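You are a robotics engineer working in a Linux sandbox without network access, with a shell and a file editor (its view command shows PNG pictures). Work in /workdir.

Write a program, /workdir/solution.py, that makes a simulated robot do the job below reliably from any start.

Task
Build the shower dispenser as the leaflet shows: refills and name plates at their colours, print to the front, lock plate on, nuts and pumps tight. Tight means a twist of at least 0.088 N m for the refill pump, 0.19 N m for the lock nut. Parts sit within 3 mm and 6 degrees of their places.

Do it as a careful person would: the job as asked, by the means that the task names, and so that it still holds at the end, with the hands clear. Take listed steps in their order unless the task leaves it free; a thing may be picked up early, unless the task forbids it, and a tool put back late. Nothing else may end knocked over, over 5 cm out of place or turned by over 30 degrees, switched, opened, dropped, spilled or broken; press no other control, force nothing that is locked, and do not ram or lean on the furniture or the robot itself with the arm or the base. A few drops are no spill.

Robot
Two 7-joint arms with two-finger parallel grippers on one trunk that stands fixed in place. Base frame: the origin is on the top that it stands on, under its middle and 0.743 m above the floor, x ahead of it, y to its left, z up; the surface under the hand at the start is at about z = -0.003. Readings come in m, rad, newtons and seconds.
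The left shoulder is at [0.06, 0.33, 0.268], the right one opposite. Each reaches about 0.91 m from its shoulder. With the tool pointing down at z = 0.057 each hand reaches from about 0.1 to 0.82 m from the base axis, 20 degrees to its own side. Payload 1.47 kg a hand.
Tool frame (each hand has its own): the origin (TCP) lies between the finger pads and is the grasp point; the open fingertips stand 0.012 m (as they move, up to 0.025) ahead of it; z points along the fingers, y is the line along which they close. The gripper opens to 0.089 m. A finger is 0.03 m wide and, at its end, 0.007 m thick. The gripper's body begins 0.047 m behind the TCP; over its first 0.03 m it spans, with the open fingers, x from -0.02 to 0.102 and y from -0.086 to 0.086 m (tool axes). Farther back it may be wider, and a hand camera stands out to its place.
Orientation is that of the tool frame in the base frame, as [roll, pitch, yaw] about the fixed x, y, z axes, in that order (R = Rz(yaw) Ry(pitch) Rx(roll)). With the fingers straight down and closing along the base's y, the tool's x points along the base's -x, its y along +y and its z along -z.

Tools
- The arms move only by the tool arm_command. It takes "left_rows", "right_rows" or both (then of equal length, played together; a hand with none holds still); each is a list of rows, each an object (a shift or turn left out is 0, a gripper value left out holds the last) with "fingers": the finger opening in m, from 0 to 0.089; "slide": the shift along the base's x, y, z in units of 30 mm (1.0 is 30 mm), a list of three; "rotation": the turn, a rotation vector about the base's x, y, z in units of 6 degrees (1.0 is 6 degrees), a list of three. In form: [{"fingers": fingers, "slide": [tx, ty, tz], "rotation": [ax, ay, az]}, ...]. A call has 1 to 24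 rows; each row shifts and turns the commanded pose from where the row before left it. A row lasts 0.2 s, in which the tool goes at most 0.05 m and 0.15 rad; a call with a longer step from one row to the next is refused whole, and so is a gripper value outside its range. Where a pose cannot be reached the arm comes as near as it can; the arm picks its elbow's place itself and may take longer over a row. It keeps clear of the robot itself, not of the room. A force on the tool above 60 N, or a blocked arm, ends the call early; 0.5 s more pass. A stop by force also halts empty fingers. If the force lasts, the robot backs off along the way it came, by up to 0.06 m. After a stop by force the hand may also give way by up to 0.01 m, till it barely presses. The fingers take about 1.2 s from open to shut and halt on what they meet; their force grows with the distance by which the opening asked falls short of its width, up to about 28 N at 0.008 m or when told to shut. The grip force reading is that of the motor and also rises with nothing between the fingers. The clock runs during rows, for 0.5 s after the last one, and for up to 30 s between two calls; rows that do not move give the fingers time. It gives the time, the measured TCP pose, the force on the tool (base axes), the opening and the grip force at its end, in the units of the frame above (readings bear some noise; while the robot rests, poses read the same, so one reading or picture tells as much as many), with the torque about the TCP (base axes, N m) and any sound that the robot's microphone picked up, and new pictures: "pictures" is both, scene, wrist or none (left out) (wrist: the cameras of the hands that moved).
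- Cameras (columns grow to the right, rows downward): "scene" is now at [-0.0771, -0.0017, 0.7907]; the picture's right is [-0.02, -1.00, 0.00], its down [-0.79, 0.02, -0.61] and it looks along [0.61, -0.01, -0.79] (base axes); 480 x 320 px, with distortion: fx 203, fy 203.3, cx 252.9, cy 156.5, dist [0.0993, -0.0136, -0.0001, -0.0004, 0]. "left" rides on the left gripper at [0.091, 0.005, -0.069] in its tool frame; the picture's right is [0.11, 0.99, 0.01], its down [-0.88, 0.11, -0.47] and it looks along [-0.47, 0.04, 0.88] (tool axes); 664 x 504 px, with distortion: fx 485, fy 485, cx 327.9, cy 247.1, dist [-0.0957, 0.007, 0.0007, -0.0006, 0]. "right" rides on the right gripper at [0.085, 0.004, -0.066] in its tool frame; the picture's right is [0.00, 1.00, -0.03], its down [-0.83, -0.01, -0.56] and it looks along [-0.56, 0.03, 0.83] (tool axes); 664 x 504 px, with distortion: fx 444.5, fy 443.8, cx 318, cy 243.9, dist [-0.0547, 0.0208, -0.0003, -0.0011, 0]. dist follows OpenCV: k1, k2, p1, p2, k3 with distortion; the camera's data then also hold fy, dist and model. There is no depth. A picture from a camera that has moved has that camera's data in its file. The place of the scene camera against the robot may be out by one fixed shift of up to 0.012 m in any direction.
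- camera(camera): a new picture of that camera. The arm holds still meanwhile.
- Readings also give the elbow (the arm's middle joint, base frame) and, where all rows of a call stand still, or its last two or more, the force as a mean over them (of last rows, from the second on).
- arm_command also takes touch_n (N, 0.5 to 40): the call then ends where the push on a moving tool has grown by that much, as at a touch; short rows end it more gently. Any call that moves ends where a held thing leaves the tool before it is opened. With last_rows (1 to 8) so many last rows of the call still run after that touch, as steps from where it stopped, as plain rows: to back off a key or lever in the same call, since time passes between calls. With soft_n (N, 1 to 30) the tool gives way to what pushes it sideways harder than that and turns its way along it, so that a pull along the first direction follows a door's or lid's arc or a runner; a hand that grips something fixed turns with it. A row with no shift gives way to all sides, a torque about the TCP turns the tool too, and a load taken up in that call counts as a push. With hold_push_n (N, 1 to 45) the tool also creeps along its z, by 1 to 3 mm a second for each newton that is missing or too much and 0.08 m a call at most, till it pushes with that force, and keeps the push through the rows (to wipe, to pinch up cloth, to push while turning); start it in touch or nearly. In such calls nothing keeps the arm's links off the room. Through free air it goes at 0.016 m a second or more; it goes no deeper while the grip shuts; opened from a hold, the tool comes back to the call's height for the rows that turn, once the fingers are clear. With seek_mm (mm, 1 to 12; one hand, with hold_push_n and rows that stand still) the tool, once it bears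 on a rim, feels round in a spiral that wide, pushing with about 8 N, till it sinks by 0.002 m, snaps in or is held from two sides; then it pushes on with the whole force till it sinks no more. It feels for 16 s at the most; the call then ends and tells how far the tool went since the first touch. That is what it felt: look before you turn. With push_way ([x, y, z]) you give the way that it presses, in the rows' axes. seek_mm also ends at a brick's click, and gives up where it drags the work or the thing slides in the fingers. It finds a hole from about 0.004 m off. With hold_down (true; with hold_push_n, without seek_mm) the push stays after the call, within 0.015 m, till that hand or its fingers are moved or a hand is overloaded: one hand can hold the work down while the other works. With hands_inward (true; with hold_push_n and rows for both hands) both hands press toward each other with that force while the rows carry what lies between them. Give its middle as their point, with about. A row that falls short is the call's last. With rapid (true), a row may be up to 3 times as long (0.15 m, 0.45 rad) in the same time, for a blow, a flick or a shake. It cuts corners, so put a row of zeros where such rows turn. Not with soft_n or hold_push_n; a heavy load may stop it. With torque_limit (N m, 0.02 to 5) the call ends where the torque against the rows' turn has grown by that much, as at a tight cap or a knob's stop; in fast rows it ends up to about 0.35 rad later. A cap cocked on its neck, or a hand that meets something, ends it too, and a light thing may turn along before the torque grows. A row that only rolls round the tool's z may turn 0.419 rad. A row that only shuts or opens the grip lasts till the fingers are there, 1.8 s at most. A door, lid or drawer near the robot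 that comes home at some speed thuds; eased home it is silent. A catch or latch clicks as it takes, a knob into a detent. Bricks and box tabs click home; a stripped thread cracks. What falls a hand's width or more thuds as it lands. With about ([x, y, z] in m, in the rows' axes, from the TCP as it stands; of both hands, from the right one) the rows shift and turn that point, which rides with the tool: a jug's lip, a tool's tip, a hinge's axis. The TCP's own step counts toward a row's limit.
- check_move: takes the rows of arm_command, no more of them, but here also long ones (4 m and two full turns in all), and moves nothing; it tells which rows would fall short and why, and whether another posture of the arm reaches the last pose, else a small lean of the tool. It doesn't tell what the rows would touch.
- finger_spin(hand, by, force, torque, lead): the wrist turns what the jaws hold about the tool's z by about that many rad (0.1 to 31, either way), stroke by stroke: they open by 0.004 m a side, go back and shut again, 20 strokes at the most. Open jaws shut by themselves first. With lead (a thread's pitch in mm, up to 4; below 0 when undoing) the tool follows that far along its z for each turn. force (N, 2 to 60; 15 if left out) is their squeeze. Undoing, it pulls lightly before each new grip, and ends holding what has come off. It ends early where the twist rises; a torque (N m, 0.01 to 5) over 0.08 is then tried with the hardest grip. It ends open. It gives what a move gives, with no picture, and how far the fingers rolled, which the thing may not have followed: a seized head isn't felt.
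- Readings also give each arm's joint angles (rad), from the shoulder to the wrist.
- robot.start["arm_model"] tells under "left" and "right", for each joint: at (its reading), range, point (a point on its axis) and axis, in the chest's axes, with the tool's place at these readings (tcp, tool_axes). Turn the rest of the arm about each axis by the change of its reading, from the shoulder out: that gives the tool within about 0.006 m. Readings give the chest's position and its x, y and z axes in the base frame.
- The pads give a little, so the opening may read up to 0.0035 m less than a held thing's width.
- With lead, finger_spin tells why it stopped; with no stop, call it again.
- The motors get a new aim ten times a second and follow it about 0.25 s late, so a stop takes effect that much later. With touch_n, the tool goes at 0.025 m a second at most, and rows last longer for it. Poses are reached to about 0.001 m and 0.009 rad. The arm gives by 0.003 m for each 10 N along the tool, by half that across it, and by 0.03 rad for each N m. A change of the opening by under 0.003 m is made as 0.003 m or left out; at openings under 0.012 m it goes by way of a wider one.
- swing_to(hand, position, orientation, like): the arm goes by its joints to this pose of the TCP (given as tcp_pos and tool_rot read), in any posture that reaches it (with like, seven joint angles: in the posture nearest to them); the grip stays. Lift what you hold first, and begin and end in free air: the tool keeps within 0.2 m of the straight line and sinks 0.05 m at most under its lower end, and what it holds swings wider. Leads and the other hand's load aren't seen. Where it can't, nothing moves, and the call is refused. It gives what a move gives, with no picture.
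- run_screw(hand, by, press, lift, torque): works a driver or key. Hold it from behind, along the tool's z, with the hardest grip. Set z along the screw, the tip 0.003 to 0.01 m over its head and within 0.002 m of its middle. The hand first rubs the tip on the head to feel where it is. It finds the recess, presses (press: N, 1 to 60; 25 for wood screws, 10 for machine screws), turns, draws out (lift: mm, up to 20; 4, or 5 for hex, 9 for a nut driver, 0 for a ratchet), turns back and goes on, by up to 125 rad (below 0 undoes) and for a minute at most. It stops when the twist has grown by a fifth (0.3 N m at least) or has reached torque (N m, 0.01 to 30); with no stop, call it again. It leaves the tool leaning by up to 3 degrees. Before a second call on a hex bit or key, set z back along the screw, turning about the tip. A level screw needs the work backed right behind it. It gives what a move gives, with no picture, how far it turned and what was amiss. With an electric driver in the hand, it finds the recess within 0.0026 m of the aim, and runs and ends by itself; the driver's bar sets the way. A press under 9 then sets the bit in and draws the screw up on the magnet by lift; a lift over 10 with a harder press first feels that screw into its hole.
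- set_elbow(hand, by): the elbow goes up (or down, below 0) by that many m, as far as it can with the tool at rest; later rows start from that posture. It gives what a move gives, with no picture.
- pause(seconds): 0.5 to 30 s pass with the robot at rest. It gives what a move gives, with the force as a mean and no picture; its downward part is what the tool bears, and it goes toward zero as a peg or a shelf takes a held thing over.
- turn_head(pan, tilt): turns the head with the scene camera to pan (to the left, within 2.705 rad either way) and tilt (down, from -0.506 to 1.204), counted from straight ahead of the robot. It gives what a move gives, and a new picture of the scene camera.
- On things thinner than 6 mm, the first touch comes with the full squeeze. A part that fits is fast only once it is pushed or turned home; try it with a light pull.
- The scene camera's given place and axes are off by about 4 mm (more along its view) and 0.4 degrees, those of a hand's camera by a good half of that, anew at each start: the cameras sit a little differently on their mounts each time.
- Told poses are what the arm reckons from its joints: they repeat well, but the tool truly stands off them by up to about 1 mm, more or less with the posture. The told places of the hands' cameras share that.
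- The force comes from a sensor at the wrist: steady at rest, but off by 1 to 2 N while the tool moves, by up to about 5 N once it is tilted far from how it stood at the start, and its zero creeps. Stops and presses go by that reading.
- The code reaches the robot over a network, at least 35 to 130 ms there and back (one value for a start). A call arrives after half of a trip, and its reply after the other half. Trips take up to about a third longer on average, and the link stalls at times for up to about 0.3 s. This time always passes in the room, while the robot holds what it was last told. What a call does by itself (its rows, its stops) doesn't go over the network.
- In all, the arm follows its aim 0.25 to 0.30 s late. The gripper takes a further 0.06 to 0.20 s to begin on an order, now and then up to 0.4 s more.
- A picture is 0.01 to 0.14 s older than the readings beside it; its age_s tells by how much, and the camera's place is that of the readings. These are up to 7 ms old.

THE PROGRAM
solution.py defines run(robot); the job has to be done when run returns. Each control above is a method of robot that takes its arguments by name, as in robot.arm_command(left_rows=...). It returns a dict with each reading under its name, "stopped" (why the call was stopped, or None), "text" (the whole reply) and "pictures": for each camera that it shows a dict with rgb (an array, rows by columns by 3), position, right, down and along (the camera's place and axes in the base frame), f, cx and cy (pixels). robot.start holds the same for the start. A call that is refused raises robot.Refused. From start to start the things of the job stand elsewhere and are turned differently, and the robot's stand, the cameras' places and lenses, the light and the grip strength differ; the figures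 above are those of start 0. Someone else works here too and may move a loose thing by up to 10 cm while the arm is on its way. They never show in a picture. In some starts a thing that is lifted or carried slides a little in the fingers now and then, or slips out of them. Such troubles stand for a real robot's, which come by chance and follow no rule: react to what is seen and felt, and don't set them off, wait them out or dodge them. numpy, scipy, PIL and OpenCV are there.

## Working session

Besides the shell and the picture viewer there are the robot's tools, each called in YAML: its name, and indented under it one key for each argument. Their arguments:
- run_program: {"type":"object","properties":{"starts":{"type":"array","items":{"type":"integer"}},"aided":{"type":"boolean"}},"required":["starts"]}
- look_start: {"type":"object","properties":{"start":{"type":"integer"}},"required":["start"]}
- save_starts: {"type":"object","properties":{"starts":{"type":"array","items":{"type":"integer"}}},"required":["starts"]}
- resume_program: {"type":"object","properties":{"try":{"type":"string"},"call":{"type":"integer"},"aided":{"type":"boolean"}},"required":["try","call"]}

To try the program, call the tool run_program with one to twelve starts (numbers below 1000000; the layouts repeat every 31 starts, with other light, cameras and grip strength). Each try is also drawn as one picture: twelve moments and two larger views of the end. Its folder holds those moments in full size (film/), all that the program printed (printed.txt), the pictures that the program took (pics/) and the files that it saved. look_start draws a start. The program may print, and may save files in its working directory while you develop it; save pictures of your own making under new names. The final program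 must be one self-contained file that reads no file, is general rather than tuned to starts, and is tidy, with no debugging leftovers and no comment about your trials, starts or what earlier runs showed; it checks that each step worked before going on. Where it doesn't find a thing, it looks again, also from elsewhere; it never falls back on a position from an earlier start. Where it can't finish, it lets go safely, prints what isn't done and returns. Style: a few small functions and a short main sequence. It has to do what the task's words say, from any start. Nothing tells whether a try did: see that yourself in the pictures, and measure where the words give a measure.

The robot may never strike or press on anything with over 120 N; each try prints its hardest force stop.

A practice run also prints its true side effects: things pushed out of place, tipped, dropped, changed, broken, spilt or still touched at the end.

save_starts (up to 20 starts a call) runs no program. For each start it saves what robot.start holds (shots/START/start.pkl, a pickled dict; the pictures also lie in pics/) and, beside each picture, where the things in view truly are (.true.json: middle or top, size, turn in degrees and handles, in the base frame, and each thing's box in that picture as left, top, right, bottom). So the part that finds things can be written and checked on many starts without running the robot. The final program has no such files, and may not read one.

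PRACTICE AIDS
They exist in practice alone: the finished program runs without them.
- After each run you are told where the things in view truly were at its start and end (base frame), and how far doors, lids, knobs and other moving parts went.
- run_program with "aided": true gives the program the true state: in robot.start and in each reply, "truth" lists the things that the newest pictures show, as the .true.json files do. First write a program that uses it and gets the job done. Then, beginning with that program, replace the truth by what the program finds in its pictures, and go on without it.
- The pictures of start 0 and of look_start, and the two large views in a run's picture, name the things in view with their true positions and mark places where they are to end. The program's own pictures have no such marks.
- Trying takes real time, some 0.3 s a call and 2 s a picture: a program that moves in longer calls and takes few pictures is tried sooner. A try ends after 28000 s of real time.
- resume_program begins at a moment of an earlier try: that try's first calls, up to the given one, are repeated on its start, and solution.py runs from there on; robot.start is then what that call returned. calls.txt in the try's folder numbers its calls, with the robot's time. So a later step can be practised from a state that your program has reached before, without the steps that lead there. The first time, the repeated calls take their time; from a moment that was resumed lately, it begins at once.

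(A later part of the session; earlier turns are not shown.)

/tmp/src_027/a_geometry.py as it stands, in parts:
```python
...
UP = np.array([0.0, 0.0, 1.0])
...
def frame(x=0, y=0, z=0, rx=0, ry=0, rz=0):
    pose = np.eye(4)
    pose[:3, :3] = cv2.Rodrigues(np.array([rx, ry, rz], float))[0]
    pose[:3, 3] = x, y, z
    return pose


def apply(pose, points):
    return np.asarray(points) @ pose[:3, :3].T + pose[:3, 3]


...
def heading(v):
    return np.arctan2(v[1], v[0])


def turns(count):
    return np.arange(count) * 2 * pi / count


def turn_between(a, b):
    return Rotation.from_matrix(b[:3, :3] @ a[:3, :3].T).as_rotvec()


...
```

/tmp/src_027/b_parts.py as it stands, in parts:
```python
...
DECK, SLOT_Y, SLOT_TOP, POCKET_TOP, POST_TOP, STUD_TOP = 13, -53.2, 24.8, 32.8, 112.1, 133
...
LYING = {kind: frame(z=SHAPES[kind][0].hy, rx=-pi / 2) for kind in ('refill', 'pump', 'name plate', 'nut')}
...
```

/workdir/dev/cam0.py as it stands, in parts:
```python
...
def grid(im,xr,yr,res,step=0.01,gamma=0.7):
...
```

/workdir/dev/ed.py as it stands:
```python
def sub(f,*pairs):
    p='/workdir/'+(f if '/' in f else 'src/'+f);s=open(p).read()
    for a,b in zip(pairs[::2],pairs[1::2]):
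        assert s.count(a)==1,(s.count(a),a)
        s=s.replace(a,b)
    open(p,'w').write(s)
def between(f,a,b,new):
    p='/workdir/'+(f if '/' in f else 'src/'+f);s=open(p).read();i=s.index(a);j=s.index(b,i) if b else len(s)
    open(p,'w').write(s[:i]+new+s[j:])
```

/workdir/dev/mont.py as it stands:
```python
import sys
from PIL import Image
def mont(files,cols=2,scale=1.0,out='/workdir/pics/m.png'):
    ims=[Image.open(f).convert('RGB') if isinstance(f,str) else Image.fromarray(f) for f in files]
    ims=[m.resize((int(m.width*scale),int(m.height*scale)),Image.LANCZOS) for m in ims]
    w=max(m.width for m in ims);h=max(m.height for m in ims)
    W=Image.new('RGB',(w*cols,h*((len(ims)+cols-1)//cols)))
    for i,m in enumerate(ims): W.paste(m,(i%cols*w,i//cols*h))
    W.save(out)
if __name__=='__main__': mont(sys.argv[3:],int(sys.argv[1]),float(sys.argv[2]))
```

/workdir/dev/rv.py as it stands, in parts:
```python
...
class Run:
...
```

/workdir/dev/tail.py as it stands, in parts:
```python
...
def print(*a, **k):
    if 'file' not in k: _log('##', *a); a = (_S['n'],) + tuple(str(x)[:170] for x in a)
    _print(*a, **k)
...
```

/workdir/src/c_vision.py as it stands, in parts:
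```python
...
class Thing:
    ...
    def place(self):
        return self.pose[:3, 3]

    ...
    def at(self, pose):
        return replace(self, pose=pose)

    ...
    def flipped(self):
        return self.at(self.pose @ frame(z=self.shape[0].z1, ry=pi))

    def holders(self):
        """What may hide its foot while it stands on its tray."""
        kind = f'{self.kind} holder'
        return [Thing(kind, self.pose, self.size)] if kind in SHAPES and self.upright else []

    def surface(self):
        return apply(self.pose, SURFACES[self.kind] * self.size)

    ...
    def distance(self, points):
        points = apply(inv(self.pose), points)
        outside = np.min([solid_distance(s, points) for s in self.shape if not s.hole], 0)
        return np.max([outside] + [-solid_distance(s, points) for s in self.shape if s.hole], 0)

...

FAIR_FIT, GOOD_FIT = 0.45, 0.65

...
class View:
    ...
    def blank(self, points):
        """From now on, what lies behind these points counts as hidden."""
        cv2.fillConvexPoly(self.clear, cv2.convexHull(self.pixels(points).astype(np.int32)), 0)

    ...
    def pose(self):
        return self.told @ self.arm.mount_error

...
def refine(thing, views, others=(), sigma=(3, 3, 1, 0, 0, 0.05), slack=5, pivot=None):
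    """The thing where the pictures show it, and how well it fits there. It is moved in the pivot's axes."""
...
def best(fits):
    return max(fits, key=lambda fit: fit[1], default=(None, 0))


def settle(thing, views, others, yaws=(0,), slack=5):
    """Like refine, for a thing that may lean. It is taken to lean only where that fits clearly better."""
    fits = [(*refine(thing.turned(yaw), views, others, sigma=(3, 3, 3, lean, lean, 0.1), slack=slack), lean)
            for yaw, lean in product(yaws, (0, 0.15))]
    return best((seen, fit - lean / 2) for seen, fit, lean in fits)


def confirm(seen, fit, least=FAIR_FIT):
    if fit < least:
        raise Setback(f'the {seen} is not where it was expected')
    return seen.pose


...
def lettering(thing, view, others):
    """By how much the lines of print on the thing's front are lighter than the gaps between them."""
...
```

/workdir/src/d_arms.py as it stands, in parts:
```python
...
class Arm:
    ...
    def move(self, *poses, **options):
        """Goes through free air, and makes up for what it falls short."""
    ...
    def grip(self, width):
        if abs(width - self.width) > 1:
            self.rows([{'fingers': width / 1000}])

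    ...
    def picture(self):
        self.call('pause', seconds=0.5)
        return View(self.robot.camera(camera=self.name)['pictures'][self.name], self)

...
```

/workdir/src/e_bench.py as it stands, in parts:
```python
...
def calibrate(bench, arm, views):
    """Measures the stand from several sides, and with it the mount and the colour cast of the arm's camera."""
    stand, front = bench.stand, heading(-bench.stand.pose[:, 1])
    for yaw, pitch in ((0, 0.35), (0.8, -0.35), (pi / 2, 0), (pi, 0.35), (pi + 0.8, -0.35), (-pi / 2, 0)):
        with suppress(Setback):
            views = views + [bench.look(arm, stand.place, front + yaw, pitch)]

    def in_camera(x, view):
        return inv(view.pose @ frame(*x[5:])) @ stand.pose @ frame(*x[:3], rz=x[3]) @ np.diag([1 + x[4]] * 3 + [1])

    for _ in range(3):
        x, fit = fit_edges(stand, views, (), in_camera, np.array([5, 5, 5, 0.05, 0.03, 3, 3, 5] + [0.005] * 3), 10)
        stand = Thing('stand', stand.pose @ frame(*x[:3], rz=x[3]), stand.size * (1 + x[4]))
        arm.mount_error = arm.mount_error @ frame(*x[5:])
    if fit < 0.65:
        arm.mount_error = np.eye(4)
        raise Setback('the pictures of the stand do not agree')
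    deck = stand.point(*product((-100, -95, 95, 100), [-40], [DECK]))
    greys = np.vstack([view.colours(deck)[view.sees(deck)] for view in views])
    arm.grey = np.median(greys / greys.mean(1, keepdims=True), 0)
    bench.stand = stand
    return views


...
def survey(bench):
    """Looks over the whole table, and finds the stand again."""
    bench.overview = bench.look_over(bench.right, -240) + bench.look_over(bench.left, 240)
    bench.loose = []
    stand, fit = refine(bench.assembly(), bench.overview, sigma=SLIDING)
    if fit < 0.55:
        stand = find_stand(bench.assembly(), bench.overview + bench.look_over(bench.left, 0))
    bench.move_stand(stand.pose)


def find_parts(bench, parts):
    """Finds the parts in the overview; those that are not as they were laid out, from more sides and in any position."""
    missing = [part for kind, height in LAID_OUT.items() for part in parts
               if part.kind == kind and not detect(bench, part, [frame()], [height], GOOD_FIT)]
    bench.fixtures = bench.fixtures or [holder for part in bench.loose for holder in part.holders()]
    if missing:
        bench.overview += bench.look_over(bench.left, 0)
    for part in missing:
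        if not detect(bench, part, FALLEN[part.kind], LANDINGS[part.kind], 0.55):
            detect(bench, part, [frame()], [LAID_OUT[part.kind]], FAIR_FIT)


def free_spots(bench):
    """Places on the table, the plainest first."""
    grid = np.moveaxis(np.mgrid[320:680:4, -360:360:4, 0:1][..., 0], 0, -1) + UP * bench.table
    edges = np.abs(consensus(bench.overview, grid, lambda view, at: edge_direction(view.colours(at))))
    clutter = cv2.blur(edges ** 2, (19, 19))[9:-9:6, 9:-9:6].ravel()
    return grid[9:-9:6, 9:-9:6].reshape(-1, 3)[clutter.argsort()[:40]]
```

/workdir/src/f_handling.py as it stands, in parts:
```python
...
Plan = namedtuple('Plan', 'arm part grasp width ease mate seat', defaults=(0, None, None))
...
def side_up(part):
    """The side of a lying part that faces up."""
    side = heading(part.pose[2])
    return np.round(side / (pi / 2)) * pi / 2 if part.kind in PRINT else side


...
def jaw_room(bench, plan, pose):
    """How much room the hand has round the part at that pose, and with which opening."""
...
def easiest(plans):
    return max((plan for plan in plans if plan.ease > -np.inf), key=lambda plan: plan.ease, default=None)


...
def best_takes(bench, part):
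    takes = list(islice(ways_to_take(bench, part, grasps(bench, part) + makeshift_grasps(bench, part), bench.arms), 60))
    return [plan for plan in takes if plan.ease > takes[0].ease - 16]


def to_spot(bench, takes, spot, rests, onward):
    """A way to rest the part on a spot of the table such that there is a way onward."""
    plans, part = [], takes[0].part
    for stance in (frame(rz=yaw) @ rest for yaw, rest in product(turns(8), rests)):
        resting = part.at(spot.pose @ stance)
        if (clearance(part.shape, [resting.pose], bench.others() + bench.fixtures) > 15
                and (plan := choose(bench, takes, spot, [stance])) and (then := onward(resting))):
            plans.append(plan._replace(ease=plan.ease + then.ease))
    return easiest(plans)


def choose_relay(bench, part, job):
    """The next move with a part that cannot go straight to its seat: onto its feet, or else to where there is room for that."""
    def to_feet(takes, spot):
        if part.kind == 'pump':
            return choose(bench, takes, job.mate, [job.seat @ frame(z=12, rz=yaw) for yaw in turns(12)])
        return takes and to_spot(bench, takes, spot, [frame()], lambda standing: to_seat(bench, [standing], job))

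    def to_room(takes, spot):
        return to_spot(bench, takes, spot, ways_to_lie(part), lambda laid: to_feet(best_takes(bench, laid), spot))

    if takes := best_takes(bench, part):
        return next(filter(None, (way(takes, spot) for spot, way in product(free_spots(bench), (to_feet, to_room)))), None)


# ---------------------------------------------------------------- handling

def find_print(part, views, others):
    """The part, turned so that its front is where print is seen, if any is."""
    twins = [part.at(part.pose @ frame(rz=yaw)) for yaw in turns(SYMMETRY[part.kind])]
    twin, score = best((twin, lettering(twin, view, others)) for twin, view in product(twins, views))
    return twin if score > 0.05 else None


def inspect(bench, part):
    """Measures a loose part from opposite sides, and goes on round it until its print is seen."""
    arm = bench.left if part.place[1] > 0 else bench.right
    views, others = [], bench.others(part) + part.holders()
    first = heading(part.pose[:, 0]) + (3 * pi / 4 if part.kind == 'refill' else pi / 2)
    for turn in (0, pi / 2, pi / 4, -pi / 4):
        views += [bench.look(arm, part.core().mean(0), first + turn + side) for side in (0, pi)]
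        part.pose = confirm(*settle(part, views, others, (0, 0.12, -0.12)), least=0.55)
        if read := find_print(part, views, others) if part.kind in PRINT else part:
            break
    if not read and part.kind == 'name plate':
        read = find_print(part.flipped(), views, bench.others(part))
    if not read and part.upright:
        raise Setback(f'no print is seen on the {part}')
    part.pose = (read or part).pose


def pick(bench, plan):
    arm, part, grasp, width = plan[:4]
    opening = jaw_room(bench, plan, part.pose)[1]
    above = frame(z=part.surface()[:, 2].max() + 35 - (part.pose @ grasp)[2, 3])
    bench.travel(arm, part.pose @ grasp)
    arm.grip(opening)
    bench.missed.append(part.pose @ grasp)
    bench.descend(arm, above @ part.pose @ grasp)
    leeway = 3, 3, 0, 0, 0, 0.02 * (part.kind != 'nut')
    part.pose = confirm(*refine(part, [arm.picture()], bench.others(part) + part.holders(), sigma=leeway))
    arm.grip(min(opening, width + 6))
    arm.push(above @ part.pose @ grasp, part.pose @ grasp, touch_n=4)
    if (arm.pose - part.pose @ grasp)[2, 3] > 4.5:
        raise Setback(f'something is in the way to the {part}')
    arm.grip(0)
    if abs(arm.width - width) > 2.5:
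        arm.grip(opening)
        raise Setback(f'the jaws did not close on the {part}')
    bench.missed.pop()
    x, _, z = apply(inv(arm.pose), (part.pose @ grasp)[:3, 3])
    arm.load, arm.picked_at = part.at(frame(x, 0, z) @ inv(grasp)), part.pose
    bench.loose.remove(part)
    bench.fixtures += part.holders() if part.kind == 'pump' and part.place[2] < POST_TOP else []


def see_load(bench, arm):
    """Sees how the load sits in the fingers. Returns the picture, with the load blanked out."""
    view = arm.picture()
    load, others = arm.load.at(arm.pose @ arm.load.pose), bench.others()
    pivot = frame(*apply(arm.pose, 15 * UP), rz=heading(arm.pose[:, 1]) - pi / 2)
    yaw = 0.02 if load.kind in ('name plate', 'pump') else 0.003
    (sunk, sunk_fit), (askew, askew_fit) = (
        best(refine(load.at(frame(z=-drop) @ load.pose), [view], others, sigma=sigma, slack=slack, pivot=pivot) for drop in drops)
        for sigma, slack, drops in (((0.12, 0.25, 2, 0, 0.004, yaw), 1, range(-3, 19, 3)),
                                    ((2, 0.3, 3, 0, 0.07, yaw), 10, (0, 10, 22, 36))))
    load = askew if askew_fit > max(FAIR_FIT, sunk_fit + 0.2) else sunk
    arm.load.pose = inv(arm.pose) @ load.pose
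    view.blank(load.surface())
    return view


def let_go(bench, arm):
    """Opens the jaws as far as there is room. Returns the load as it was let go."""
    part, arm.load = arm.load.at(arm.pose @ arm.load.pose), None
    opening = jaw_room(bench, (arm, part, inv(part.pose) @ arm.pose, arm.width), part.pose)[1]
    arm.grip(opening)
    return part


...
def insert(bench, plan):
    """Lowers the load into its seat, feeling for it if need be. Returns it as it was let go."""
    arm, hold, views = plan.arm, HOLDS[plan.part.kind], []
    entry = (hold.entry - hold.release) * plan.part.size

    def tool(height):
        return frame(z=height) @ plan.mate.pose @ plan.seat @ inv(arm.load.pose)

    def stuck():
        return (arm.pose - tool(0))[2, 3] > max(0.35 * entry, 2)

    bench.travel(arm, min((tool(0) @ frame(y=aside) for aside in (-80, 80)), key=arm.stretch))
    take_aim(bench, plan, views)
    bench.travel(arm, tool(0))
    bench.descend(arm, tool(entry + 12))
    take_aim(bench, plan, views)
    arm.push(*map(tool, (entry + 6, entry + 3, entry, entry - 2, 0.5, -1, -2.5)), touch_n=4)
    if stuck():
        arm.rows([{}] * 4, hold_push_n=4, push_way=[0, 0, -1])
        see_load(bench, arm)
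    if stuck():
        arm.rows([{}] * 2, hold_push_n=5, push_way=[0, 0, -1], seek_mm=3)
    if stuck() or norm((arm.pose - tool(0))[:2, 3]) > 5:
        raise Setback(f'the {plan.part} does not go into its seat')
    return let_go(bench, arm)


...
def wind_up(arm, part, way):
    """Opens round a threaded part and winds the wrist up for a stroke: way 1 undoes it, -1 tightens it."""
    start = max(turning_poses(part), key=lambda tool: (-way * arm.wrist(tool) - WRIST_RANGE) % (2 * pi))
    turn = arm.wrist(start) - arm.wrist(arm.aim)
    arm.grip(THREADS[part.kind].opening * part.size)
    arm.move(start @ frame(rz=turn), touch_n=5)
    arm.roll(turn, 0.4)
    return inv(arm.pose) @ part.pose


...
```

```bash
cd /workdir && cat src/g_job.py; cat dev/tail.py; cat build.sh
```

```text
# ---------------------------------------------------------------- the job

def persist(tries, action, *arguments, unless=()):
    for left in reversed(range(tries)):
        try:
            return action(*arguments)
        except Setback as setback:
            if not left or isinstance(setback, unless):
                raise
            print(f'Once more, as {setback}.')


def fetch(bench, job, may_relay):
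    """Picks up a part for the job, after resting it elsewhere if it has fallen over or is out of reach."""
    for _ in range(6):
        alike = [thing for thing in bench.loose if str(thing) == str(job.part)]
        if not alike:
            raise Setback(f'no {job.part} is to be seen')
        plan = to_seat(bench, alike, job)
        part = plan.part if plan else alike[-1]
        inspect(bench, part)
        if plan := to_seat(bench, [part], job):
            pick(bench, plan)
            return plan
        relay = (may_relay or not part.upright) and choose_relay(bench, part, job)
        if not relay:
            return None
        pick(bench, relay)
        set_down(bench, relay.arm, relay.mate.pose @ relay.seat)


def seat_part(bench, job, plan):
    released = persist(3, insert, bench, plan, unless=Dropped)
    job.part.pose = job.mate.pose @ frame(z=(job.seat - plan.seat)[2, 3]) @ plan.seat
    if job.part.kind in THREADS:
        job.part.place[:2] = released.place[:2]


def fasten(bench, job, plan):
    """Screws the part tight. A pump is started again from another angle until its nozzle ends up to the front."""
    for again in (True, True, False):
        start = job.part.pose
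        persist(2, screw, bench, plan.arm, job.part)
        job.part.pose = check_seat(bench, plan.arm, job.part)
        if job.part.kind != 'pump':
            return
        bench.pump_turn = turn_between(job.part.pose, start)[2]
        if not again or abs(turn_between(bench.stand.pose, job.part.pose)[2]) < 0.08:
            return
        unscrew(plan.arm, job.part)
        seat_part(bench, job, plan._replace(seat=frame(*plan.seat[:3, 3], rz=bench.pump_turn)))


def install(bench, job, may_relay):
    if plan := fetch(bench, job, may_relay):
        seat_part(bench, job, plan)
        if job.part.kind in THREADS:
            fasten(bench, job, plan)
        else:
            check_seat(bench, plan.arm, job.part)
        bench.wanted.remove(job.part)
        bench.mounted.append(job.part)


def free_hands(bench):
    """Puts back what a hand still holds."""
    for arm in bench.arms:
        if arm.load:
            with suppress(Setback):
                persist(3, set_down, bench, arm, arm.picked_at, unless=Dropped)
        if arm.load:
            let_go(bench, arm)


def attempt(bench, job, may_relay):
    """Tries the job once. After a setback it frees the hands and looks at everything anew."""
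    try:
        install(bench, job, may_relay)
    except Setback:
        free_hands(bench)
        survey(bench)
        raise


def do_step(bench, jobs):
    """Fits the parts of one step of the leaflet, the farthest first; one that is hemmed in waits for the others."""
    jobs = sorted(jobs, key=lambda job: -norm((job.mate.pose @ job.seat)[:3, 3] - bench.left.shoulder))
    for may_relay, job in product((False, False, True), jobs):
        if job.part in bench.wanted:
            persist(6, attempt, bench, job, may_relay)
    if any(job.part in bench.wanted for job in jobs):
        raise Setback(f'no hand can take a {jobs[0].part.kind} to its seat')


def leaflet_steps(stand, tags):
    def job(kind, colour, mate, *place):
        return Job(Thing(kind, frame(), stand.size, colour), mate, frame(*np.multiply(place, stand.size)))

    refills = [job('refill', tags[x], stand, x, 0, DECK) for x in BAYS]
    return [refills,
            [job('name plate', tags[x], stand, x, SLOT_Y, DECK) for x in BAYS],
            [job('lock plate', None, stand, 0, 0, POST_TOP)],
            [job('nut', 'brass', stand, x, 0, NUT_SEAT) for x in POSTS],
            [job('pump', None, refill.part, 0, 0, PUMP_SEAT) for refill in refills]]


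def run(robot):
    bench = Bench(robot)
    try:
        tags = persist(3, get_bearings, bench)
        steps = leaflet_steps(bench.stand, tags)
        bench.wanted = [job.part for jobs in steps for job in jobs]
        survey(bench)
        for jobs in steps:
            do_step(bench, jobs)
        print('The dispenser is built.')
    except Setback as setback:
        print(f'Stopped, as {setback}. Not fitted: {", ".join(map(str, bench.wanted)) or "all parts"}.')
    free_hands(bench)
    for arm in bench.arms:
        with suppress(Setback):
            persist(2, bench.park, arm)


# ---- development only
import pickle as _pk, sys as _sys, time as _time, traceback as _tb, base64 as _b64
np.set_printoptions(precision=1, suppress=True, linewidth=200)
_L = open('log.txt', 'w'); _S = dict(n=0, clock=0, fits=[], views=[])
def _who(k=2):
    names = []; f = _sys._getframe(k)
    while f and len(names) < 3:
        if f.f_code.co_name not in ('rows', 'push', 'settle', '<listcomp>', 'g', 'persist', '<genexpr>', 'best', 'seat_part', 'attempt', 'install', 'do_step', 'fetch'): names.append(f.f_code.co_name)
        f = f.f_back
    return '<'.join(names)
def _log(*a): print(_S['n'], '%.0f' % _S['clock'], *a, file=_L, flush=True)
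_print = print
def print(*a, **k):
    if 'file' not in k: _log('##', *a); a = (_S['n'],) + tuple(str(x)[:170] for x in a)
    _print(*a, **k)
def _ang(P): return np.degrees([heading(P[:, 0]), np.arccos(min(1, abs(P[2, 2])))])
class _Spy:
    def __init__(s, r): s.r = r; s.Refused = r.Refused; s.start = r.start
    def __getattr__(s, name):
        def g(**k):
            _S['n'] += 1
            try: r = getattr(s.r, name)(**k)
            except s.Refused as e: _log('REFUSED', name, k, e); raise
            if 'clock' in r: _S['clock'] = r['clock']
            h = k.get('hand') or ('left' if 'left_rows' in k else 'right' if 'right_rows' in k else None)
            if h: _log(' ', _who(3), h[0], np.multiply(r[h + '_tcp_pos'], 1000), 'y%.1f' % np.degrees(r[h + '_tool_rot'][2]), 'F', r[h + '_force'], 'T', r[h + '_ft_torque'][2], 'w%.1f' % (r[h + '_width'] * 1000), np.array(r[h + '_joint angles']) if name == 'swing_to' else '', (r['stopped'] or '')[:130])
            extra = [x for x in r['text'].split('\n') if x and not x.startswith(('left', 'right', 'chest', 'head', 'clock', 'stopped', 'pic', 'truth'))]
            if extra and name != 'camera': _log('   TEXT', str(extra)[:300])
            if name == 'camera' and 'truth' in r: _S['truth'] = r['truth']
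            return r
        return g
def _wrap(name, after):
    f = globals()[name]
    def g(*a, **k):
        t = _time.process_time(); r = f(*a, **k); _S['dt'] = _time.process_time() - t; after(r, *a, **k); return r
    globals()[name] = g
_T = lambda t: t and (t.kind, t.pose.copy(), t.size, t.colour)
_vinit = View.__init__
def _vi(s, picture, arm):
    _vinit(s, picture, arm); s.n = _S['n']
    _pk.dump((s.n, {k: v for k, v in picture.items() if k != 'rgb'}, cv2.imencode('.png', picture['rgb'])[1], arm.name, arm.pose, arm.width, _S.get('truth')), _V); _V.flush()
View.__init__ = _vi
_V = open('views.pkl', 'wb'); _F = open('fits.pkl', 'wb')
def _ref(r, thing, views, others=(), **k):
    _pk.dump((_S['n'], _who(3), _T(thing), [(v.n, v.arm.mount_error, v.arm.grey) for v in views], list(map(_T, others)), k, _T(r[0]), r[1]), _F); _F.flush()
    r[0].note = ('FIT', _who(3), thing, '%.2f' % r[1], r[0].place, _ang(r[0].pose), 'd', r[0].place - thing.place, np.degrees(turn_between(thing.pose, r[0].pose)))
    if _sys._getframe(2).f_code.co_name not in ('<genexpr>', 'settle'): _log(*r[0].note)
_wrap('best', lambda r, f: hasattr(r[0], 'note') and not (_sys._getframe(2).f_code.co_name == 'settle' and 'detect' in r[0].note[1]) and _log(*r[0].note))
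_sinit = Setback.__init__
Setback.__init__ = lambda s, *a: (_sinit(s, *a), _log('SETBACK', _who(2), *a))[0]
_wrap('refine', _ref)
_wrap('fit_edges', lambda r, *a: len(r[0]) > 6 and _log('CALFIT %.2f' % r[1]))
_wrap('calibrate', lambda r, b, arm, v: _log('CAL', arm.name, b.stand.place, _ang(b.stand.pose), '%.4f' % b.stand.size, arm.mount_error[:3, 3], np.degrees(turn_between(frame(), arm.mount_error)), 'dt%.0f' % _S['dt']))
_wrap('choose_relay', lambda p, *a: _log('RELAY', p and ((p.mate.pose @ p.seat)[:3, 3], _ang(p.seat)), 'dt%.1f' % _S['dt']))
_pick = pick
def g(b, p): _plan(p, b); return _pick(b, p)
pick = g
_plan = (lambda p, *a: _log('PLAN', p and (p.arm.name, str(p.part), _ang(p.grasp), [(np.round(jaw_room(a[0], p, P), 1), '%.1f' % p.arm.wrist(P @ p.grasp)) for P in (p.part.pose, p.mate.pose @ p.seat)]), 'dt%.1f' % _S['dt']))
_wrap('survey', lambda r, b: _log('SURVEY', [str(t) for t in b.loose], 'dt%.0f' % _S['dt']))
def _done(r, b, job, *k):
    _log('DONE' if job.part in b.mounted else 'DEFER', job.part); _save(b)
def _save(b):
    _pk.dump((_S['n'], [(a.mount_error, a.grey) for a in b.arms], _T(b.stand), _T(b.leaflet), list(map(_T, b.mounted)), list(map(_T, b.loose))), _C); _C.flush()
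_C = open('states.pkl', 'wb')
_wrap('install', _done)
_wrap('free_hands', lambda r, b: (_log('FREED'), _save(b)))
_wrap('survey', lambda r, b: _save(b))
_DROP = {}
_fetch = fetch
def g(b, job, may):
    p = _fetch(b, job, may); k = job.part.kind
    rng = _S.setdefault('rng', np.random.default_rng(int(b.stand.place[0]) // 5 + 100 * len(_DROP)))
    left = sum(w.kind == k for w in b.wanted)
    if p and _DROP.get(k) and job.part is not _S.get('dropped') and rng.random() < _DROP[k] / left:
        _DROP[k] -= 1; a = p.arm; _S['dropped'] = job.part; d = (job.mate.pose @ job.seat - a.pose)[:3, 3] * [1, 1, 0]
        b.travel(a, frame(*d * rng.random()) @ a.aim @ frame(rz=rng.normal() * 0.3))
        v = unit(d) * rng.random() * 0.8; a.aim = frame(*v * 90) @ a.aim; _log('DEVDROP', job.part)
        a.rows([{'slide': list(v), 'fingers': (a.width + 10) / 1000}] * 3); a.grip(0)
    return p
fetch = g
_RESUME = None
if _RESUME:
    _st = _pk.loads(_b64.b64decode(_RESUME)); _S['n'] = _st[0]; _steps = leaflet_steps; _survey = survey
    def get_bearings(b):
        for a, c in zip(b.arms, _st[1]): a.mount_error, a.grey = c
        b.stand, b.leaflet = Thing(*_st[2]), Thing(*_st[3]); _S['b'] = b
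        return dict(zip(BAYS, TAGS))
    def leaflet_steps(stand, tags):
        steps = _steps(stand, tags)
        for job in sum(steps, []):
            for m in _st[4]:
                if m[0] == job.part.kind and norm((m[1] - job.mate.pose @ job.seat)[:3, 3]) < 9: job.part.pose = m[1]; _S['b'].mounted.append(job.part)
        return steps
    def survey(b):
        b.wanted = [p for p in b.wanted if p not in b.mounted]; _survey(b)
_run = run
def run(robot):
    try: _run(_Spy(robot))
    except Exception: _print(_tb.format_exc()[-900:])
    print('clock', _S['clock'], 'cpu %.0f' % _time.process_time())
#!/bin/sh
cd /workdir; cat src/*.py > solution.py; [ "$1" = final ] || cat dev/tail.py >> solution.py; python3 -m py_compile solution.py && wc -l solution.py; rm -rf __pycache__
```

```bash
cd /workdir && sed -n '/^def choose_relay/,/^# ---/p' /tmp/src_027/f_handling.py; for f in dev/ed.py dev/t13.py dev/t20.py dev/t21.py dev/resume.py dev/drop.sh dev/lg.sh dev/st.py; do echo "=== $f"; cat $f; done; ls; ls tries | tail -30
```

```text
def choose_relay(bench, part, job):
    """The next move with a part that cannot go straight to its seat: onto its feet, or else to where there is room for that."""
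    def to_feet(part, spot):
        if part.kind == 'pump':
            return choose(bench, [part], job.mate, [job.seat @ frame(z=12, rz=yaw) for yaw in turns(12)], bench.arms)
        return to_spot(bench, part, spot, frame(), lambda standing: to_seat(bench, [standing], job))

    def to_room(part, spot):
        return part.kind in LYING and to_spot(bench, part, spot, lying, lambda laid: to_feet(laid, spot))

    lying = LYING.get(part.kind, frame()) @ frame(rz=0 if part.flipped().upright else -heading(part.pose[2]) - pi / 2)
    if choose(bench, [part], part, [frame()], bench.arms):
        for spot, way in product(free_spots(bench), (to_feet, to_room)):
            if plan := way(part, Thing('table', frame(*spot))):
                return plan


# ---------------------------------------------------------------- handling
=== dev/ed.py
def sub(f,*pairs):
    p='/workdir/'+(f if '/' in f else 'src/'+f);s=open(p).read()
    for a,b in zip(pairs[::2],pairs[1::2]):
        assert s.count(a)==1,(s.count(a),a)
        s=s.replace(a,b)
    open(p,'w').write(s)
def between(f,a,b,new):
    p='/workdir/'+(f if '/' in f else 'src/'+f);s=open(p).read();i=s.index(a);j=s.index(b,i) if b else len(s)
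    open(p,'w').write(s[:i]+new+s[j:])
=== dev/t13.py
# offline planning over all layouts from the truth
from rv import *
from truth import truth
def bench_of(L):
    T=truth(L);b=Bench(NS(start=pickle.load(open('/workdir/shots/0/start.pkl','rb'))));t=T['dispenser stand'][0];s=t['size'][0]/.2216
    def mk(t,kind,col=None,dy=0,dz=0): return Thing(kind,frame(*np.multiply(t['centre'][:2],1000),t['foot_top_z'][0]*1000+dz*s,rz=np.radians(t['yaw']))@frame(y=dy*s),s,col)
    b.stand=mk(t,'stand',dy=13.7);t=T['shower dispenser leaflet'][0]
    b.leaflet=Thing('leaflet',frame(*np.multiply(t['centre'][:2],1000),t['foot_top_z'][0]*1000,rz=np.radians(t['yaw']))@frame(y=-96,rx=np.radians(65)))
    for n,c in zip(('shampoo','conditioner','body wash'),TAGS): b.loose+=[mk(t,'refill',c) for t in T.get(n+' refill',[])]+[mk(t,'name plate',c) for t in T.get(n+' plate',[])]
    b.loose+=[mk(t,'lock plate') for t in T.get('lock plate',[])]+[mk(t,'nut','brass') for t in T.get('lock nut',[])]+[mk(t,'pump',None,3.5,50) for t in T.get('refill pump',[])]
    return b
if __name__=='__main__':
  for L in range(31):
    b=bench_of(L);o=[];t0=time.time()
    for jobs in leaflet_steps(b.stand,dict(zip(BAYS,TAGS))):
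        jobs=sorted(jobs, key=lambda job: -norm((job.mate.pose @ job.seat)[:3, 3] - b.left.shoulder))
        for at,job in product(range(2),jobs):
            if job.part in b.mounted: continue
            al=[t for t in b.loose if str(t)==str(job.part)];p=al and to_seat(b,al,job)
            if p: o.append(p.arm.name[0]+'%.0f/%.0f'%tuple(jaw_room(b,p,P)[0] for P in (p.part.pose,p.mate.pose@p.seat)))
            elif at==0 and al: o.append('.');continue
            else: o.append('RELAY '+str(job.part) if al else '?')
            if al: b.loose.remove(p.part if p else al[0])
            job.part.pose=job.mate.pose@job.seat;b.mounted.append(job.part)
        o.append('|')
    if 'RELAY' in str(o): print(L,*[x for x in o if '/' not in x],'%.0fs'%(time.time()-t0))
=== dev/t20.py
# re-run surveys offline: t20.py run:index ...
from rv import *
def bench_at(name,k):
    R=Run(name);ns=[int(l.split()[0]) for l in open(R.d+'/log.txt') if ' SURVEY ' in l];n=ns[k]
    st=[s for s in stream(R.d+'/states.pkl') if s[0]==n][0]
    b=Bench(NS(start=pickle.load(open('/workdir/shots/0/start.pkl','rb'))))
    R.cal=dict(zip(('right','left'),st[1]))
    b.stand,b.leaflet,b.mounted=Thing(*st[2]),Thing(*st[3]),[Thing(*m) for m in st[4]]
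    b.steps=leaflet_steps(b.stand,dict(zip(BAYS,TAGS)));M=list(b.mounted);b.mounted=[]
    for job in sum(b.steps,[]):
        m=[m for m in M if m.kind==job.part.kind and norm((m.pose-job.mate.pose@job.seat)[:3,3])<9]
        if m: job.part.pose=m[0].pose;b.mounted.append(job.part)
        else: b.wanted.append(job.part)
    f=[f for f in R.F if f[1].startswith('survey') and f[0]<=n][-1]
    V=[R.view(v[0]) for v in f[3]];extra=[R.view(v) for v in R.V if f[0]<v<=n];it=iter([V[:3],V[3:],extra,[]])
    b.look_over=lambda *a:next(it);b.old=[Thing(*m) for m in st[5]];b.R=R
    return b
def ang(P): return np.degrees([heading(P[:,0]),np.arccos(np.clip(P[2,2],-1,1))]).round(0)
if __name__=='__main__':
  import rv
  od=rv.detect;ob=rv.best;last=[0]
  def nb(f): last[0]=ob(f);return last[0]
  rv.best=nb
  def nd(b,part,rests,heights,least):
    r=od(b,part,rests,heights,least);t,f=last[0]
    if t and (f<0.7 or least<0.6 or t.pose[2,2]<.9999): print('  ',t,'%.2f'%f,t.place.round(),ang(t.pose),r)
    return r
  rv.detect=nd
  for a in sys.argv[1:]:
    name,k=(a.split(':')+[0])[:2];b=bench_at(name,int(k));t0=time.time();survey(b)
    print(a,len(b.loose),'of',len(b.wanted),'%.0fs'%(time.time()-t0),'max shift %.1f'%max(min(norm(t.place-o.place) for o in b.old) for t in b.loose))
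=== dev/t21.py
from t20 import *
def show(b,p):
    if not p: return print(None)
    print(p.arm.name,p.part,p.part.place.round(),ang(p.part.pose),'grasp',ang(p.grasp),'to',(p.mate.pose@p.seat)[:3,3].round(),ang(p.mate.pose@p.seat),[(np.round(jaw_room(b,p,P),1),'%.1f'%p.arm.wrist(P@p.grasp),ang(P@p.grasp)) for P in (p.part.pose,p.mate.pose@p.seat)])
for a in sys.argv[1:]:
    name,k=(a.split(':')+[0])[:2];b=bench_at(name,int(k));survey(b)
    job=[j for j in sum(b.steps,[]) if j.part in b.wanted and any(str(t)==str(j.part) and not t.upright for t in b.loose)]+[j for j in sum(b.steps,[]) if j.part in b.wanted];job=job[0]
    part=[t for t in b.loose if str(t)==str(job.part)][-1];print(a,job.part)
    for _ in range(4):
        t0=time.time()
        if p:=to_seat(b,[part],job): show(b,p);break
        p=choose_relay(b,part,job);show(b,p);print('%.0fs'%(time.time()-t0))
        if not p: break
        part.pose=p.mate.pose@p.seat
=== dev/resume.py
import sys,pickle,base64,os,glob
sys.argv[1]=sys.argv[1].replace('_','_start')
f=open(f'/workdir/runs/{sys.argv[1]}/states.pkl','rb');S=[]
while True:
    try: S.append(pickle.load(f))
    except EOFError: break
print([s[0] for s in S]);s=[s for s in S if s[0]==int(sys.argv[2])][0]
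os.system('/workdir/build.sh');t=open('/workdir/solution.py').read()
open('/workdir/solution.py','w').write(t.replace('_RESUME = None','_RESUME = %r'%base64.b64encode(pickle.dumps(s))))
=== dev/drop.sh
#!/bin/sh
# drop.sh refill nameplate lockplate nut pump  (edits the present solution.py)
sed -i "s/^_DROP = {}/_DROP = {'refill': $1, 'name plate': $2, 'lock plate': $3, 'nut': $4, 'pump': $5}/" /workdir/solution.py
=== dev/lg.sh
#!/bin/sh
awk -v a=$2 -v b=$3 '$1>=a && $1<=b' /workdir/runs/$(echo $1 | sed 's/_/_start/')/log.txt | sed -e 's/<run//g; s/; the commanded pose.*//; s/<fetch<install//; s/<install//; s/<do_step//; s/stopped in row \([0-9]*\) ([a-z]* hand): /STOP\1 /; s/the force on the tool changed.*/touch/; s/the torque grew.*/torque/; s/it sank and bears.*/sank/; s/np.float64//g; s/  */ /g; s/\[ /[/g' | cut -c1-${4:-170}
=== dev/st.py
from rv import *
from collections import defaultdict
from itertools import groupby
G=defaultdict(list)
for d in sorted(glob.glob('/workdir/runs/'+sys.argv[1]+'_*')):
    for (n,who,kind),F in groupby(stream(d+'/fits.pkl'),lambda f:(f[0],f[1].split('<')[0],f[2][0])):
        F=list(F);b=max(F,key=lambda f:f[7]);a=F[0]
        if who=='see_load':
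            load=kind
            if b[7]>a[7]+.1: print(d[-7:],n,kind,'%.2f %.2f'%(a[7],b[7]),(b[6][1]-a[2][1])[:3,3].round(1),np.degrees(turn_between(a[2][1],b[6][1])).round(1))
        if who not in('detect','find_stand'): G[who,kind,load if who=='take_aim' else ''].append(b[7])
for k in sorted(G): print(*k,len(G[k]),np.percentile(G[k],[0,10,50,100]))
build.sh
dev
pics
runs
shots
solution.py
src
start0
stats.pyls: cannot access 'tries': No such file or directory
```

```bash
cd /workdir && sed -n '/^def screw/,/^def unscrew/p' /tmp/src_024/f_handling.py; cat dev/rv.py; ls runs | tr '\n' ' '
```

```text
def screw(arm, part):
    """Turns a part that has caught on its thread, stroke by stroke, until it is tight."""
    snug = False
    for _ in range(20):
        held, slack = wind_up(arm, part, -1), arm.twist
        arm.grip(0 if snug else HOLDS[part.kind].width * part.size - 2)
        snug = snug or arm.roll(-WRIST_RANGE - arm.wrist(arm.pose), 0.2, torque_limit=0.07)
        tight = snug and tighten(arm, slack + THREADS[part.kind].twist)
        part.pose = frame(*part.place, rz=heading((arm.pose @ held)[:, 0]))
        if tight:
            arm.grip(THREADS[part.kind].opening * part.size + 6)
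            return
    raise Setback(f'the {part} does not get tight')


def unscrew(arm, part):
import sys,pickle,glob,time; sys.path.insert(0,'/workdir/dev')
from mont import mont
from types import SimpleNamespace as NS
for f in sorted(glob.glob('/workdir/src/*.py')): exec(open(f).read())
np.set_printoptions(precision=2,suppress=True,linewidth=200)
def stream(p):
    f=open(p,'rb')
    while True:
        try: yield pickle.load(f)
        except Exception: return
class Run:
    def __init__(s,name):
        s.d=glob.glob('/workdir/runs/'+name.replace('_','_start') if 'start' not in name else name)[0]
        s.V={v[0]:v for v in stream(s.d+'/views.pkl')};s.F=list(stream(s.d+'/fits.pkl'));s.c={}
        s.cal={}
        for f in s.F:
            for n,m,g in f[3]: s.cal[s.V[n][3]]=(m,g)
    def view(s,n,m=None,g=None):
        _,pic,png,name,pose,w,tr=s.V[n]
        if m is None: m,g=s.cal[name]
        v=View(dict(pic,rgb=cv2.imdecode(png,1)),NS(pose=pose,width=w,mount_error=m,grey=g,name=name));v.n=n;v.truth=tr
        return v
    def fit(s,f):
        n,who,t,vs,oth,k,res,sh=f
        return NS(n=n,who=who,thing=Thing(*t),views=[s.view(*v) for v in vs],others=[Thing(*o) for o in oth],k=k,res=Thing(*res),share=sh)
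    def at(s,n): return [s.fit(f) for f in s.F if f[0]==n]
def overlay(v,things,others=(),size=500,pad=15,focus=None):
    UV=[]
    for t in things:
        P,_=outline(t.shape,apply(inv(t.pose),v.pose[:3,3]),2);P=apply(t.pose,P);UV.append(v.pixels(P[v.sees(P,[o for o in others if norm(o.place-t.place)>6])]))
    uv=np.vstack(UV);fo=uv if focus is None else v.pixels(things[focus].surface())
    if len(fo)<3: return np.zeros((10,10,3),np.uint8)
    lo=np.clip(fo.min(0)-pad,0,[600,440]).astype(int);hi=np.maximum(fo.max(0)+pad,lo+20).astype(int)
    im=v.lens['rgb'][lo[1]:hi[1],lo[0]:hi[0]];z=size/max(im.shape)
    im=cv2.resize((255*(im/255)**0.75).astype(np.uint8),None,fx=z,fy=z,interpolation=cv2.INTER_CUBIC)
    for u,c in zip(UV,[(255,0,0),(0,255,0),(255,255,0)]*9):
        for p in (u-lo+.5)*z-.5: cv2.circle(im,tuple(np.round(p*16).astype(int)),14,c,-1,cv2.LINE_AA,4)
    return im
if __name__=='__main__':
    ims=[]
    for a in sys.argv[1:]:
        if '_' in a: R=Run(a);continue
        if a[0]=='v': ims.append(cv2.resize(R.view(int(a[1:])).lens['rgb'],(500,380),interpolation=cv2.INTER_AREA));continue
        F=R.at(int(a))
        for v in F[0].views[-3:]: ims.append(overlay(v,[f.res for f in F],F[-1].others,focus=0,pad=30))
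    mont(ims,3)
002_start1 004_start0 005_start0 006_start0 007_start0 007_start31 008_start0 009_start0 010_start0 011_start0 012_start0 013_start0 014_start0 015_start0 016_start0 017_start0 018_start1 018_start2 019_start11 019_start13 019_start17 019_start18 019_start20 019_start21 019_start26 019_start27 019_start3 019_start4 019_start6 019_start9 020_start32 020_start36 020_start38 021_start32 022_start33 022_start35 022_start37 022_start39 022_start40 022_start41 022_start43 022_start45 023_start40 024_start34 024_start37 024_start41 024_start42 024_start43 024_start45 024_start49 024_start52 024_start54 024_start55 024_start57 024_start58 025_start43 025_start49 026_start43 026_start49 027_start1 027_start2 027_start3 027_start4 028_start44 028_start46 028_start47 028_start48 028_start50 028_start51 028_start53 028_start56 028_start59 028_start60 028_start61 028_start73 029_start48 030_start73 031_start48 
```

```bash
cd /workdir && cat > /tmp/e1.py <<'EOF'
from ed import *
sub('e_bench.py',"    return grid[9:-9:6, 9:-9:6].reshape(-1, 3)[clutter.argsort()[:40]]",
"    return [Thing('table', frame(*spot)) for spot in grid[9:-9:6, 9:-9:6].reshape(-1, 3)[clutter.argsort()[:40]]]")
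sub('f_handling.py',
'''def to_spot(bench, takes''','''def ways_to_lie(part):
    """How the part may be laid on the table; one that lies already keeps its upper side."""
    sides = turns(2) + pi / 2 if part.upright or part.flipped().upright else [side_up(part)]
    return [LYING[part.kind] @ frame(rz=-side - pi / 2) for side in sides if part.kind in LYING]


def to_spot(bench, takes''',
'''(to_feet, to_room)))), None)
''','''(to_feet, to_room)))), None)


def make_room(bench, part):
    """A move that takes the nearest loose thing away from a part that is hemmed in."""
    gap, neighbour = min(((thing.distance(part.surface()).min(), thing) for thing in bench.loose if thing is not part),
                         key=lambda pair: pair[0], default=(np.inf, None))
    if gap > 60:
        return None
    inspect(bench, neighbour)
    rests = [frame()] if neighbour.upright and neighbour.kind != 'pump' else ways_to_lie(neighbour)
    if takes := best_takes(bench, neighbour):
        return next(filter(None, (to_spot(bench, takes, spot, rests, lambda laid: easiest(best_takes(bench, laid)))
                                  for spot in free_spots(bench) if norm(spot.place - part.place) > 150)), None)
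''',
'''        part.pose = confirm(*settle(part, views, others, (0, 0.12, -0.12)), least=0.55)
''','''        seen, fit = settle(part, views, others, (0, 0.12, -0.12))
        bench.mirages += [part.place] * int(fit < CLOSE_FIT)
        part.pose = confirm(seen, fit, CLOSE_FIT)
''',
'''    bench.fixtures += part.holders() if part.kind == 'pump' and part.place[2] < POST_TOP else []
''','',
'''jaw_room(bench, (arm, part, inv(part.pose) @ arm.pose, arm.width), part.pose)[1]
    arm.grip(opening)''','''jaw_room(bench, Plan(arm, part, inv(part.pose) @ arm.pose, arm.width), part.pose)[1]
    arm.grip(opening)''',
'''        see_load(bench, arm)
    if stuck():''','''    if stuck():''',
'''    arm.move(start @ frame(rz=turn), touch_n=5)''','''    arm.move(frame(z=1) @ arm.aim, start @ frame(rz=turn))''')
between('f_handling.py','def see_load','def let_go','''def see_load(bench, arm):
    """Sees how the load sits in the fingers. Returns the picture, with the load blanked out."""
    view = arm.picture()
    load, others = arm.load.at(arm.pose @ arm.load.pose), bench.others()
    pivot = frame(*apply(arm.pose, 15 * UP), rz=heading(arm.pose[:, 1]) - pi / 2)
    yaw = 0.02 if load.kind in ('name plate', 'pump') else 0.003

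    def fitted(drop, sigma, slack):
        seen, fit = refine(load.at(frame(z=-drop) @ load.pose), [view], others, sigma, slack, pivot)
        return seen, fit + 2 * lettering(seen, view, others) - 0.005 * min(10, norm(seen.place - load.place))

    sunk, sunk_fit = best(fitted(drop, (0.12, 0.25, 2, 0, 0.004, yaw), 1) for drop in range(-3, 19, 3))
    askew, askew_fit = best(fitted(drop, (2, 0.3, 3, 0, 0.07, yaw), 10) for drop in (0, 10, 22, 36))
    load = askew if askew_fit > max(FAIR_FIT, sunk_fit + 0.2) else sunk
    arm.load.pose = inv(arm.pose) @ load.pose
    view.blank(load.surface())
    return view


''')
sub('c_vision.py','FAIR_FIT, GOOD_FIT = 0.45, 0.65','FAIR_FIT, CLOSE_FIT, GOOD_FIT = 0.45, 0.55, 0.65')
sub('e_bench.py','if fit < 0.65:','if fit < GOOD_FIT:','if fit < 0.55:','if fit < CLOSE_FIT:','LANDINGS[part.kind], 0.55)','LANDINGS[part.kind], CLOSE_FIT)')
EOF
PYTHONPATH=dev python3 -B /tmp/e1.py
cat > dev/t30.py <<'EOF'
# replay see_load on recorded runs; print those where old or new result differs from the prior by >1.5 mm
from rv import *
from itertools import groupby
import rv
for pat in sys.argv[1:]:
  for d in sorted(glob.glob('/workdir/runs/'+pat+'_*')):
    R=Run(d);N=0
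    G=[(k,list(F)) for k,F in groupby(R.F,lambda f:(f[0],'see_load' in f[1].split('<')[:2] and f[2][0]!='stand'))]
    for (n,sl),F in G:
        if not sl: continue
        N+=1
        prior=F[1] if len(F)>=12 else F[0];f=R.fit(prior);v=f.views[0]
        arm=NS(picture=lambda:v,pose=v.tool,load=f.thing.at(inv(v.tool)@f.thing.pose))
        log=[];ob=rv.best
        def nb(fs): r=ob(fs);log.append(r[1]);return r
        rv.best=nb
        see_load(NS(others=lambda:f.others),arm);rv.best=ob
        new=v.tool@arm.load.pose
        a=max(F[:8],key=lambda f:f[7]);b=max(F[8:] or F,key=lambda f:f[7]);old=(b if b[7]>max(.45,a[7]+.2) else a)[6][1]
        dn,do=(new-f.thing.pose)[:3,3],(old-f.thing.pose)[:3,3]
        if max(norm(dn),norm(do))>2: print(d[-11:],n,f.thing,'old',do.round(1),'new',dn.round(1),np.degrees(turn_between(f.thing.pose,new)).round(1),np.round(log,2),'DIFF'*int(norm(dn-do)>1.5))
EOF
cd dev && time python3 -B t30.py 028 027
```

```text
028_start44 111 orange refill old [-0.3  0.1 -4.8] new [-0.3  0.1 -4.8] [0.1 0.1 0. ] [0.92 0.93] 
028_start44 166 teal refill old [ 0.2  0.6 -5.6] new [ 0.2  0.6 -5.6] [ 0.2  0.1 -0. ] [0.68 0.84] 
028_start44 203 orange name plate old [ 0.1 -0.  -2.7] new [ 0.1 -0.  -2.7] [ 0.1 -0.1  0.2] [1.  1.2] 
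028_start44 227 purple name plate old [ 0.   0.2 -2.3] new [ 0.   0.2 -2.3] [ 0.1 -0.2 -0.3] [1.19 1.23] 
028_start44 285 lock plate old [-0.1  0.1 -3.2] new [-0.1  0.1 -3.2] [0. 0. 0.] [0.76 0.75] 
028_start44 313 brass nut old [-0.  -0.  -2.9] new [-0.  -0.  -2.9] [ 0.1  0.  -0. ] [0.63 0.57] 
028_start46 107 teal refill old [ 0.3  0.1 -5.1] new [ 0.3  0.1 -5.1] [ 0.1 -0.1 -0. ] [0.75 0.69] 
028_start46 137 purple refill old [ 0.3  0.3 -6.2] new [ 0.3  0.3 -6.2] [ 0.2 -0.2  0. ] [0.7  0.61] 
028_start46 412 brass nut old [-0.   0.  -5.7] new [-0.   0.  -5.7] [-0.  0. -0.] [0.7 0.7] 
028_start48 230 teal name plate old [-0.1 -0.1 -6.6] new [-0.1 -0.1 -6.6] [-0.1  0.  -0.2] [1.05 1.08] 
028_start48 367 purple name plate old [  0.1   0.  -12.4] new [0.1 0.  0.3] [ 0.  -0.  -0.1] [1.08 1.2 ] DIFF
028_start48 427 purple name plate old [-2.   0.1 -5.1] new [ 0.  -0.6  0.3] [-0.  -0.  -1.9] [0.78 0.73] DIFF
028_start50 597 brass nut old [-1.7 -1.1  1.5] new [ 0.  -0.   0.3] [ 0. -0. -0.] [0.7  0.89] DIFF
028_start51 172 purple refill old [  0.3   0.2 -11.3] new [  0.3   0.2 -11.3] [0.1 0.  0. ] [0.73 0.73] 
028_start51 300 orange name plate old [-0.   0.1 -5. ] new [-0.1  0.  -0. ] [-0.   0.2  0.1] [1.16 1.22] DIFF
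028_start51 630 orange name plate old [  0.    0.  -12.1] new [ 0.  -0.  -0.9] [ 0.  -0.1  0.7] [0.98 1.09] DIFF
028_start53 295 teal name plate old [-0.2 -2.3  1.6] new [-0.2 -2.3  1.6] [-0.3  0.1  0.2] [0.86 1.2 ] 
028_start53 370 orange name plate old [ -0.   -0.  -10.6] new [0.  0.  0.9] [ 0.  -0.   0.2] [1.03 1.05] DIFF
028_start53 459 brass nut old [ 0.   0.  -2.8] new [ 0.   0.  -2.8] [ 0.  0. -0.] [0.55 0.57] 
028_start53 583 brass nut old [0.1 0.  4.5] new [0.1 0.  4.5] [-0. -0.  0.] [0.5  0.54] 
028_start53 597 brass nut old [-0.   0.  -9.3] new [-0.   0.  -0.3] [ 0.  0. -0.] [0.01 0.01] DIFF
028_start53 605 brass nut old [ 0.   0.  -8.9] new [-0.  -0.  -0.5] [ 0.  0. -0.] [0.02 0.01] DIFF
028_start53 611 brass nut old [ 0.   0.  -9.1] new [0.  0.  0.7] [-0. -0.  0.] [0.02 0.01] DIFF
028_start53 617 brass nut old [ -0.   -0.  -18.4] new [-0.   0.  -0.1] [0. 0. 0.] [ 0.02 -0.02] DIFF
028_start56 601 pump old [-0.1 -0.  -2.9] new [-0.1 -0.  -2.9] [ 0.   0.  -0.2] [0.67 0.66] 
028_start59 205 orange name plate old [ 0.1  0.2 -2.9] new [ 0.1  0.2 -2.9] [ 0.1  0.1 -0. ] [1.13 1.2 ] 
028_start59 389 lock plate old [-2.8 -3.2 -1.4] new [-2.8 -3.2 -1.4] [ 0.1 -0.1 -0.3] [0.5  0.83] 
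028_start60 294 lock plate old [ 0.1 -0.2 -3.9] new [ 0.1 -0.2 -3.9] [0. 0. 0.] [0.83 0.86] 
028_start61 111 teal refill old [ 0.2  0.1 -6.2] new [ 0.2  0.1 -6.2] [ 0.  -0.1 -0. ] [0.9  0.88] 
028_start61 193 teal name plate old [ 0.  -1.4  2.1] new [ 0.  -1.4  2.1] [-1.  -0.3  0.7] [0.86 1.2 ] 
028_start61 198 teal name plate old [ 0.1  0.  -3.8] new [ 0.1  0.  -3.8] [ 0.   0.  -0.2] [1.16 1.  ] 
028_start61 231 purple name plate old [ 0.2 -0.  -2.4] new [ 0.2 -0.  -2.4] [-0.1 -0.   0.1] [0.89 1.01] 
028_start61 235 purple name plate old [-0.  -0.  -9.1] new [-0.  -0.1  0.1] [-0.1 -0.  -0.5] [0.9  1.03] DIFF
028_start73 169 teal refill old [-0.3  0.1 -5.1] new [-0.3  0.1 -5.1] [ 0.   0.2 -0. ] [0.81 0.82] 
028_start73 198 orange name plate old [ 0.3 -0.  -2. ] new [ 0.3 -0.  -2. ] [ 0.  -0.   0.2] [1.26 1.27] 
028_start73 281 lock plate old [-0.  -0.3 -4.3] new [-0.  -0.3 -4.3] [-0.  -0.1  0. ] [0.71 0.89] 
/027_start1 153 teal refill old [0.  0.  2.4] new [0.  0.  2.4] [-0.1 -0.   0. ] [0.26 0.33] 
/027_start3 241 teal refill old [ 0.  -0.2 -4.6] new [ 0.  -0.2 -4.6] [-0. -0.  0.] [0.76 0.79] 
/027_start3 453 teal name plate old [ 1.9  1.8 -0.6] new [ 1.9  1.8 -0.6] [-0.3  0.3 -0.1] [0.49 0.72] 
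/027_start4 398 purple name plate old [  0.   -0.2 -12.2] new [ 0.  -0.2 -0.2] [-0.   0.  -0.3] [1.08 1.17] DIFF
/027_start4 1072 purple name plate old [-1.8 -0.3  1.2] new [-1.8 -0.3  1.2] [ 0.  -0.2 -0.2] [0.92 1.19] 
real	5m54.014s
user	5m49.959s
sys	0m1.098s
```

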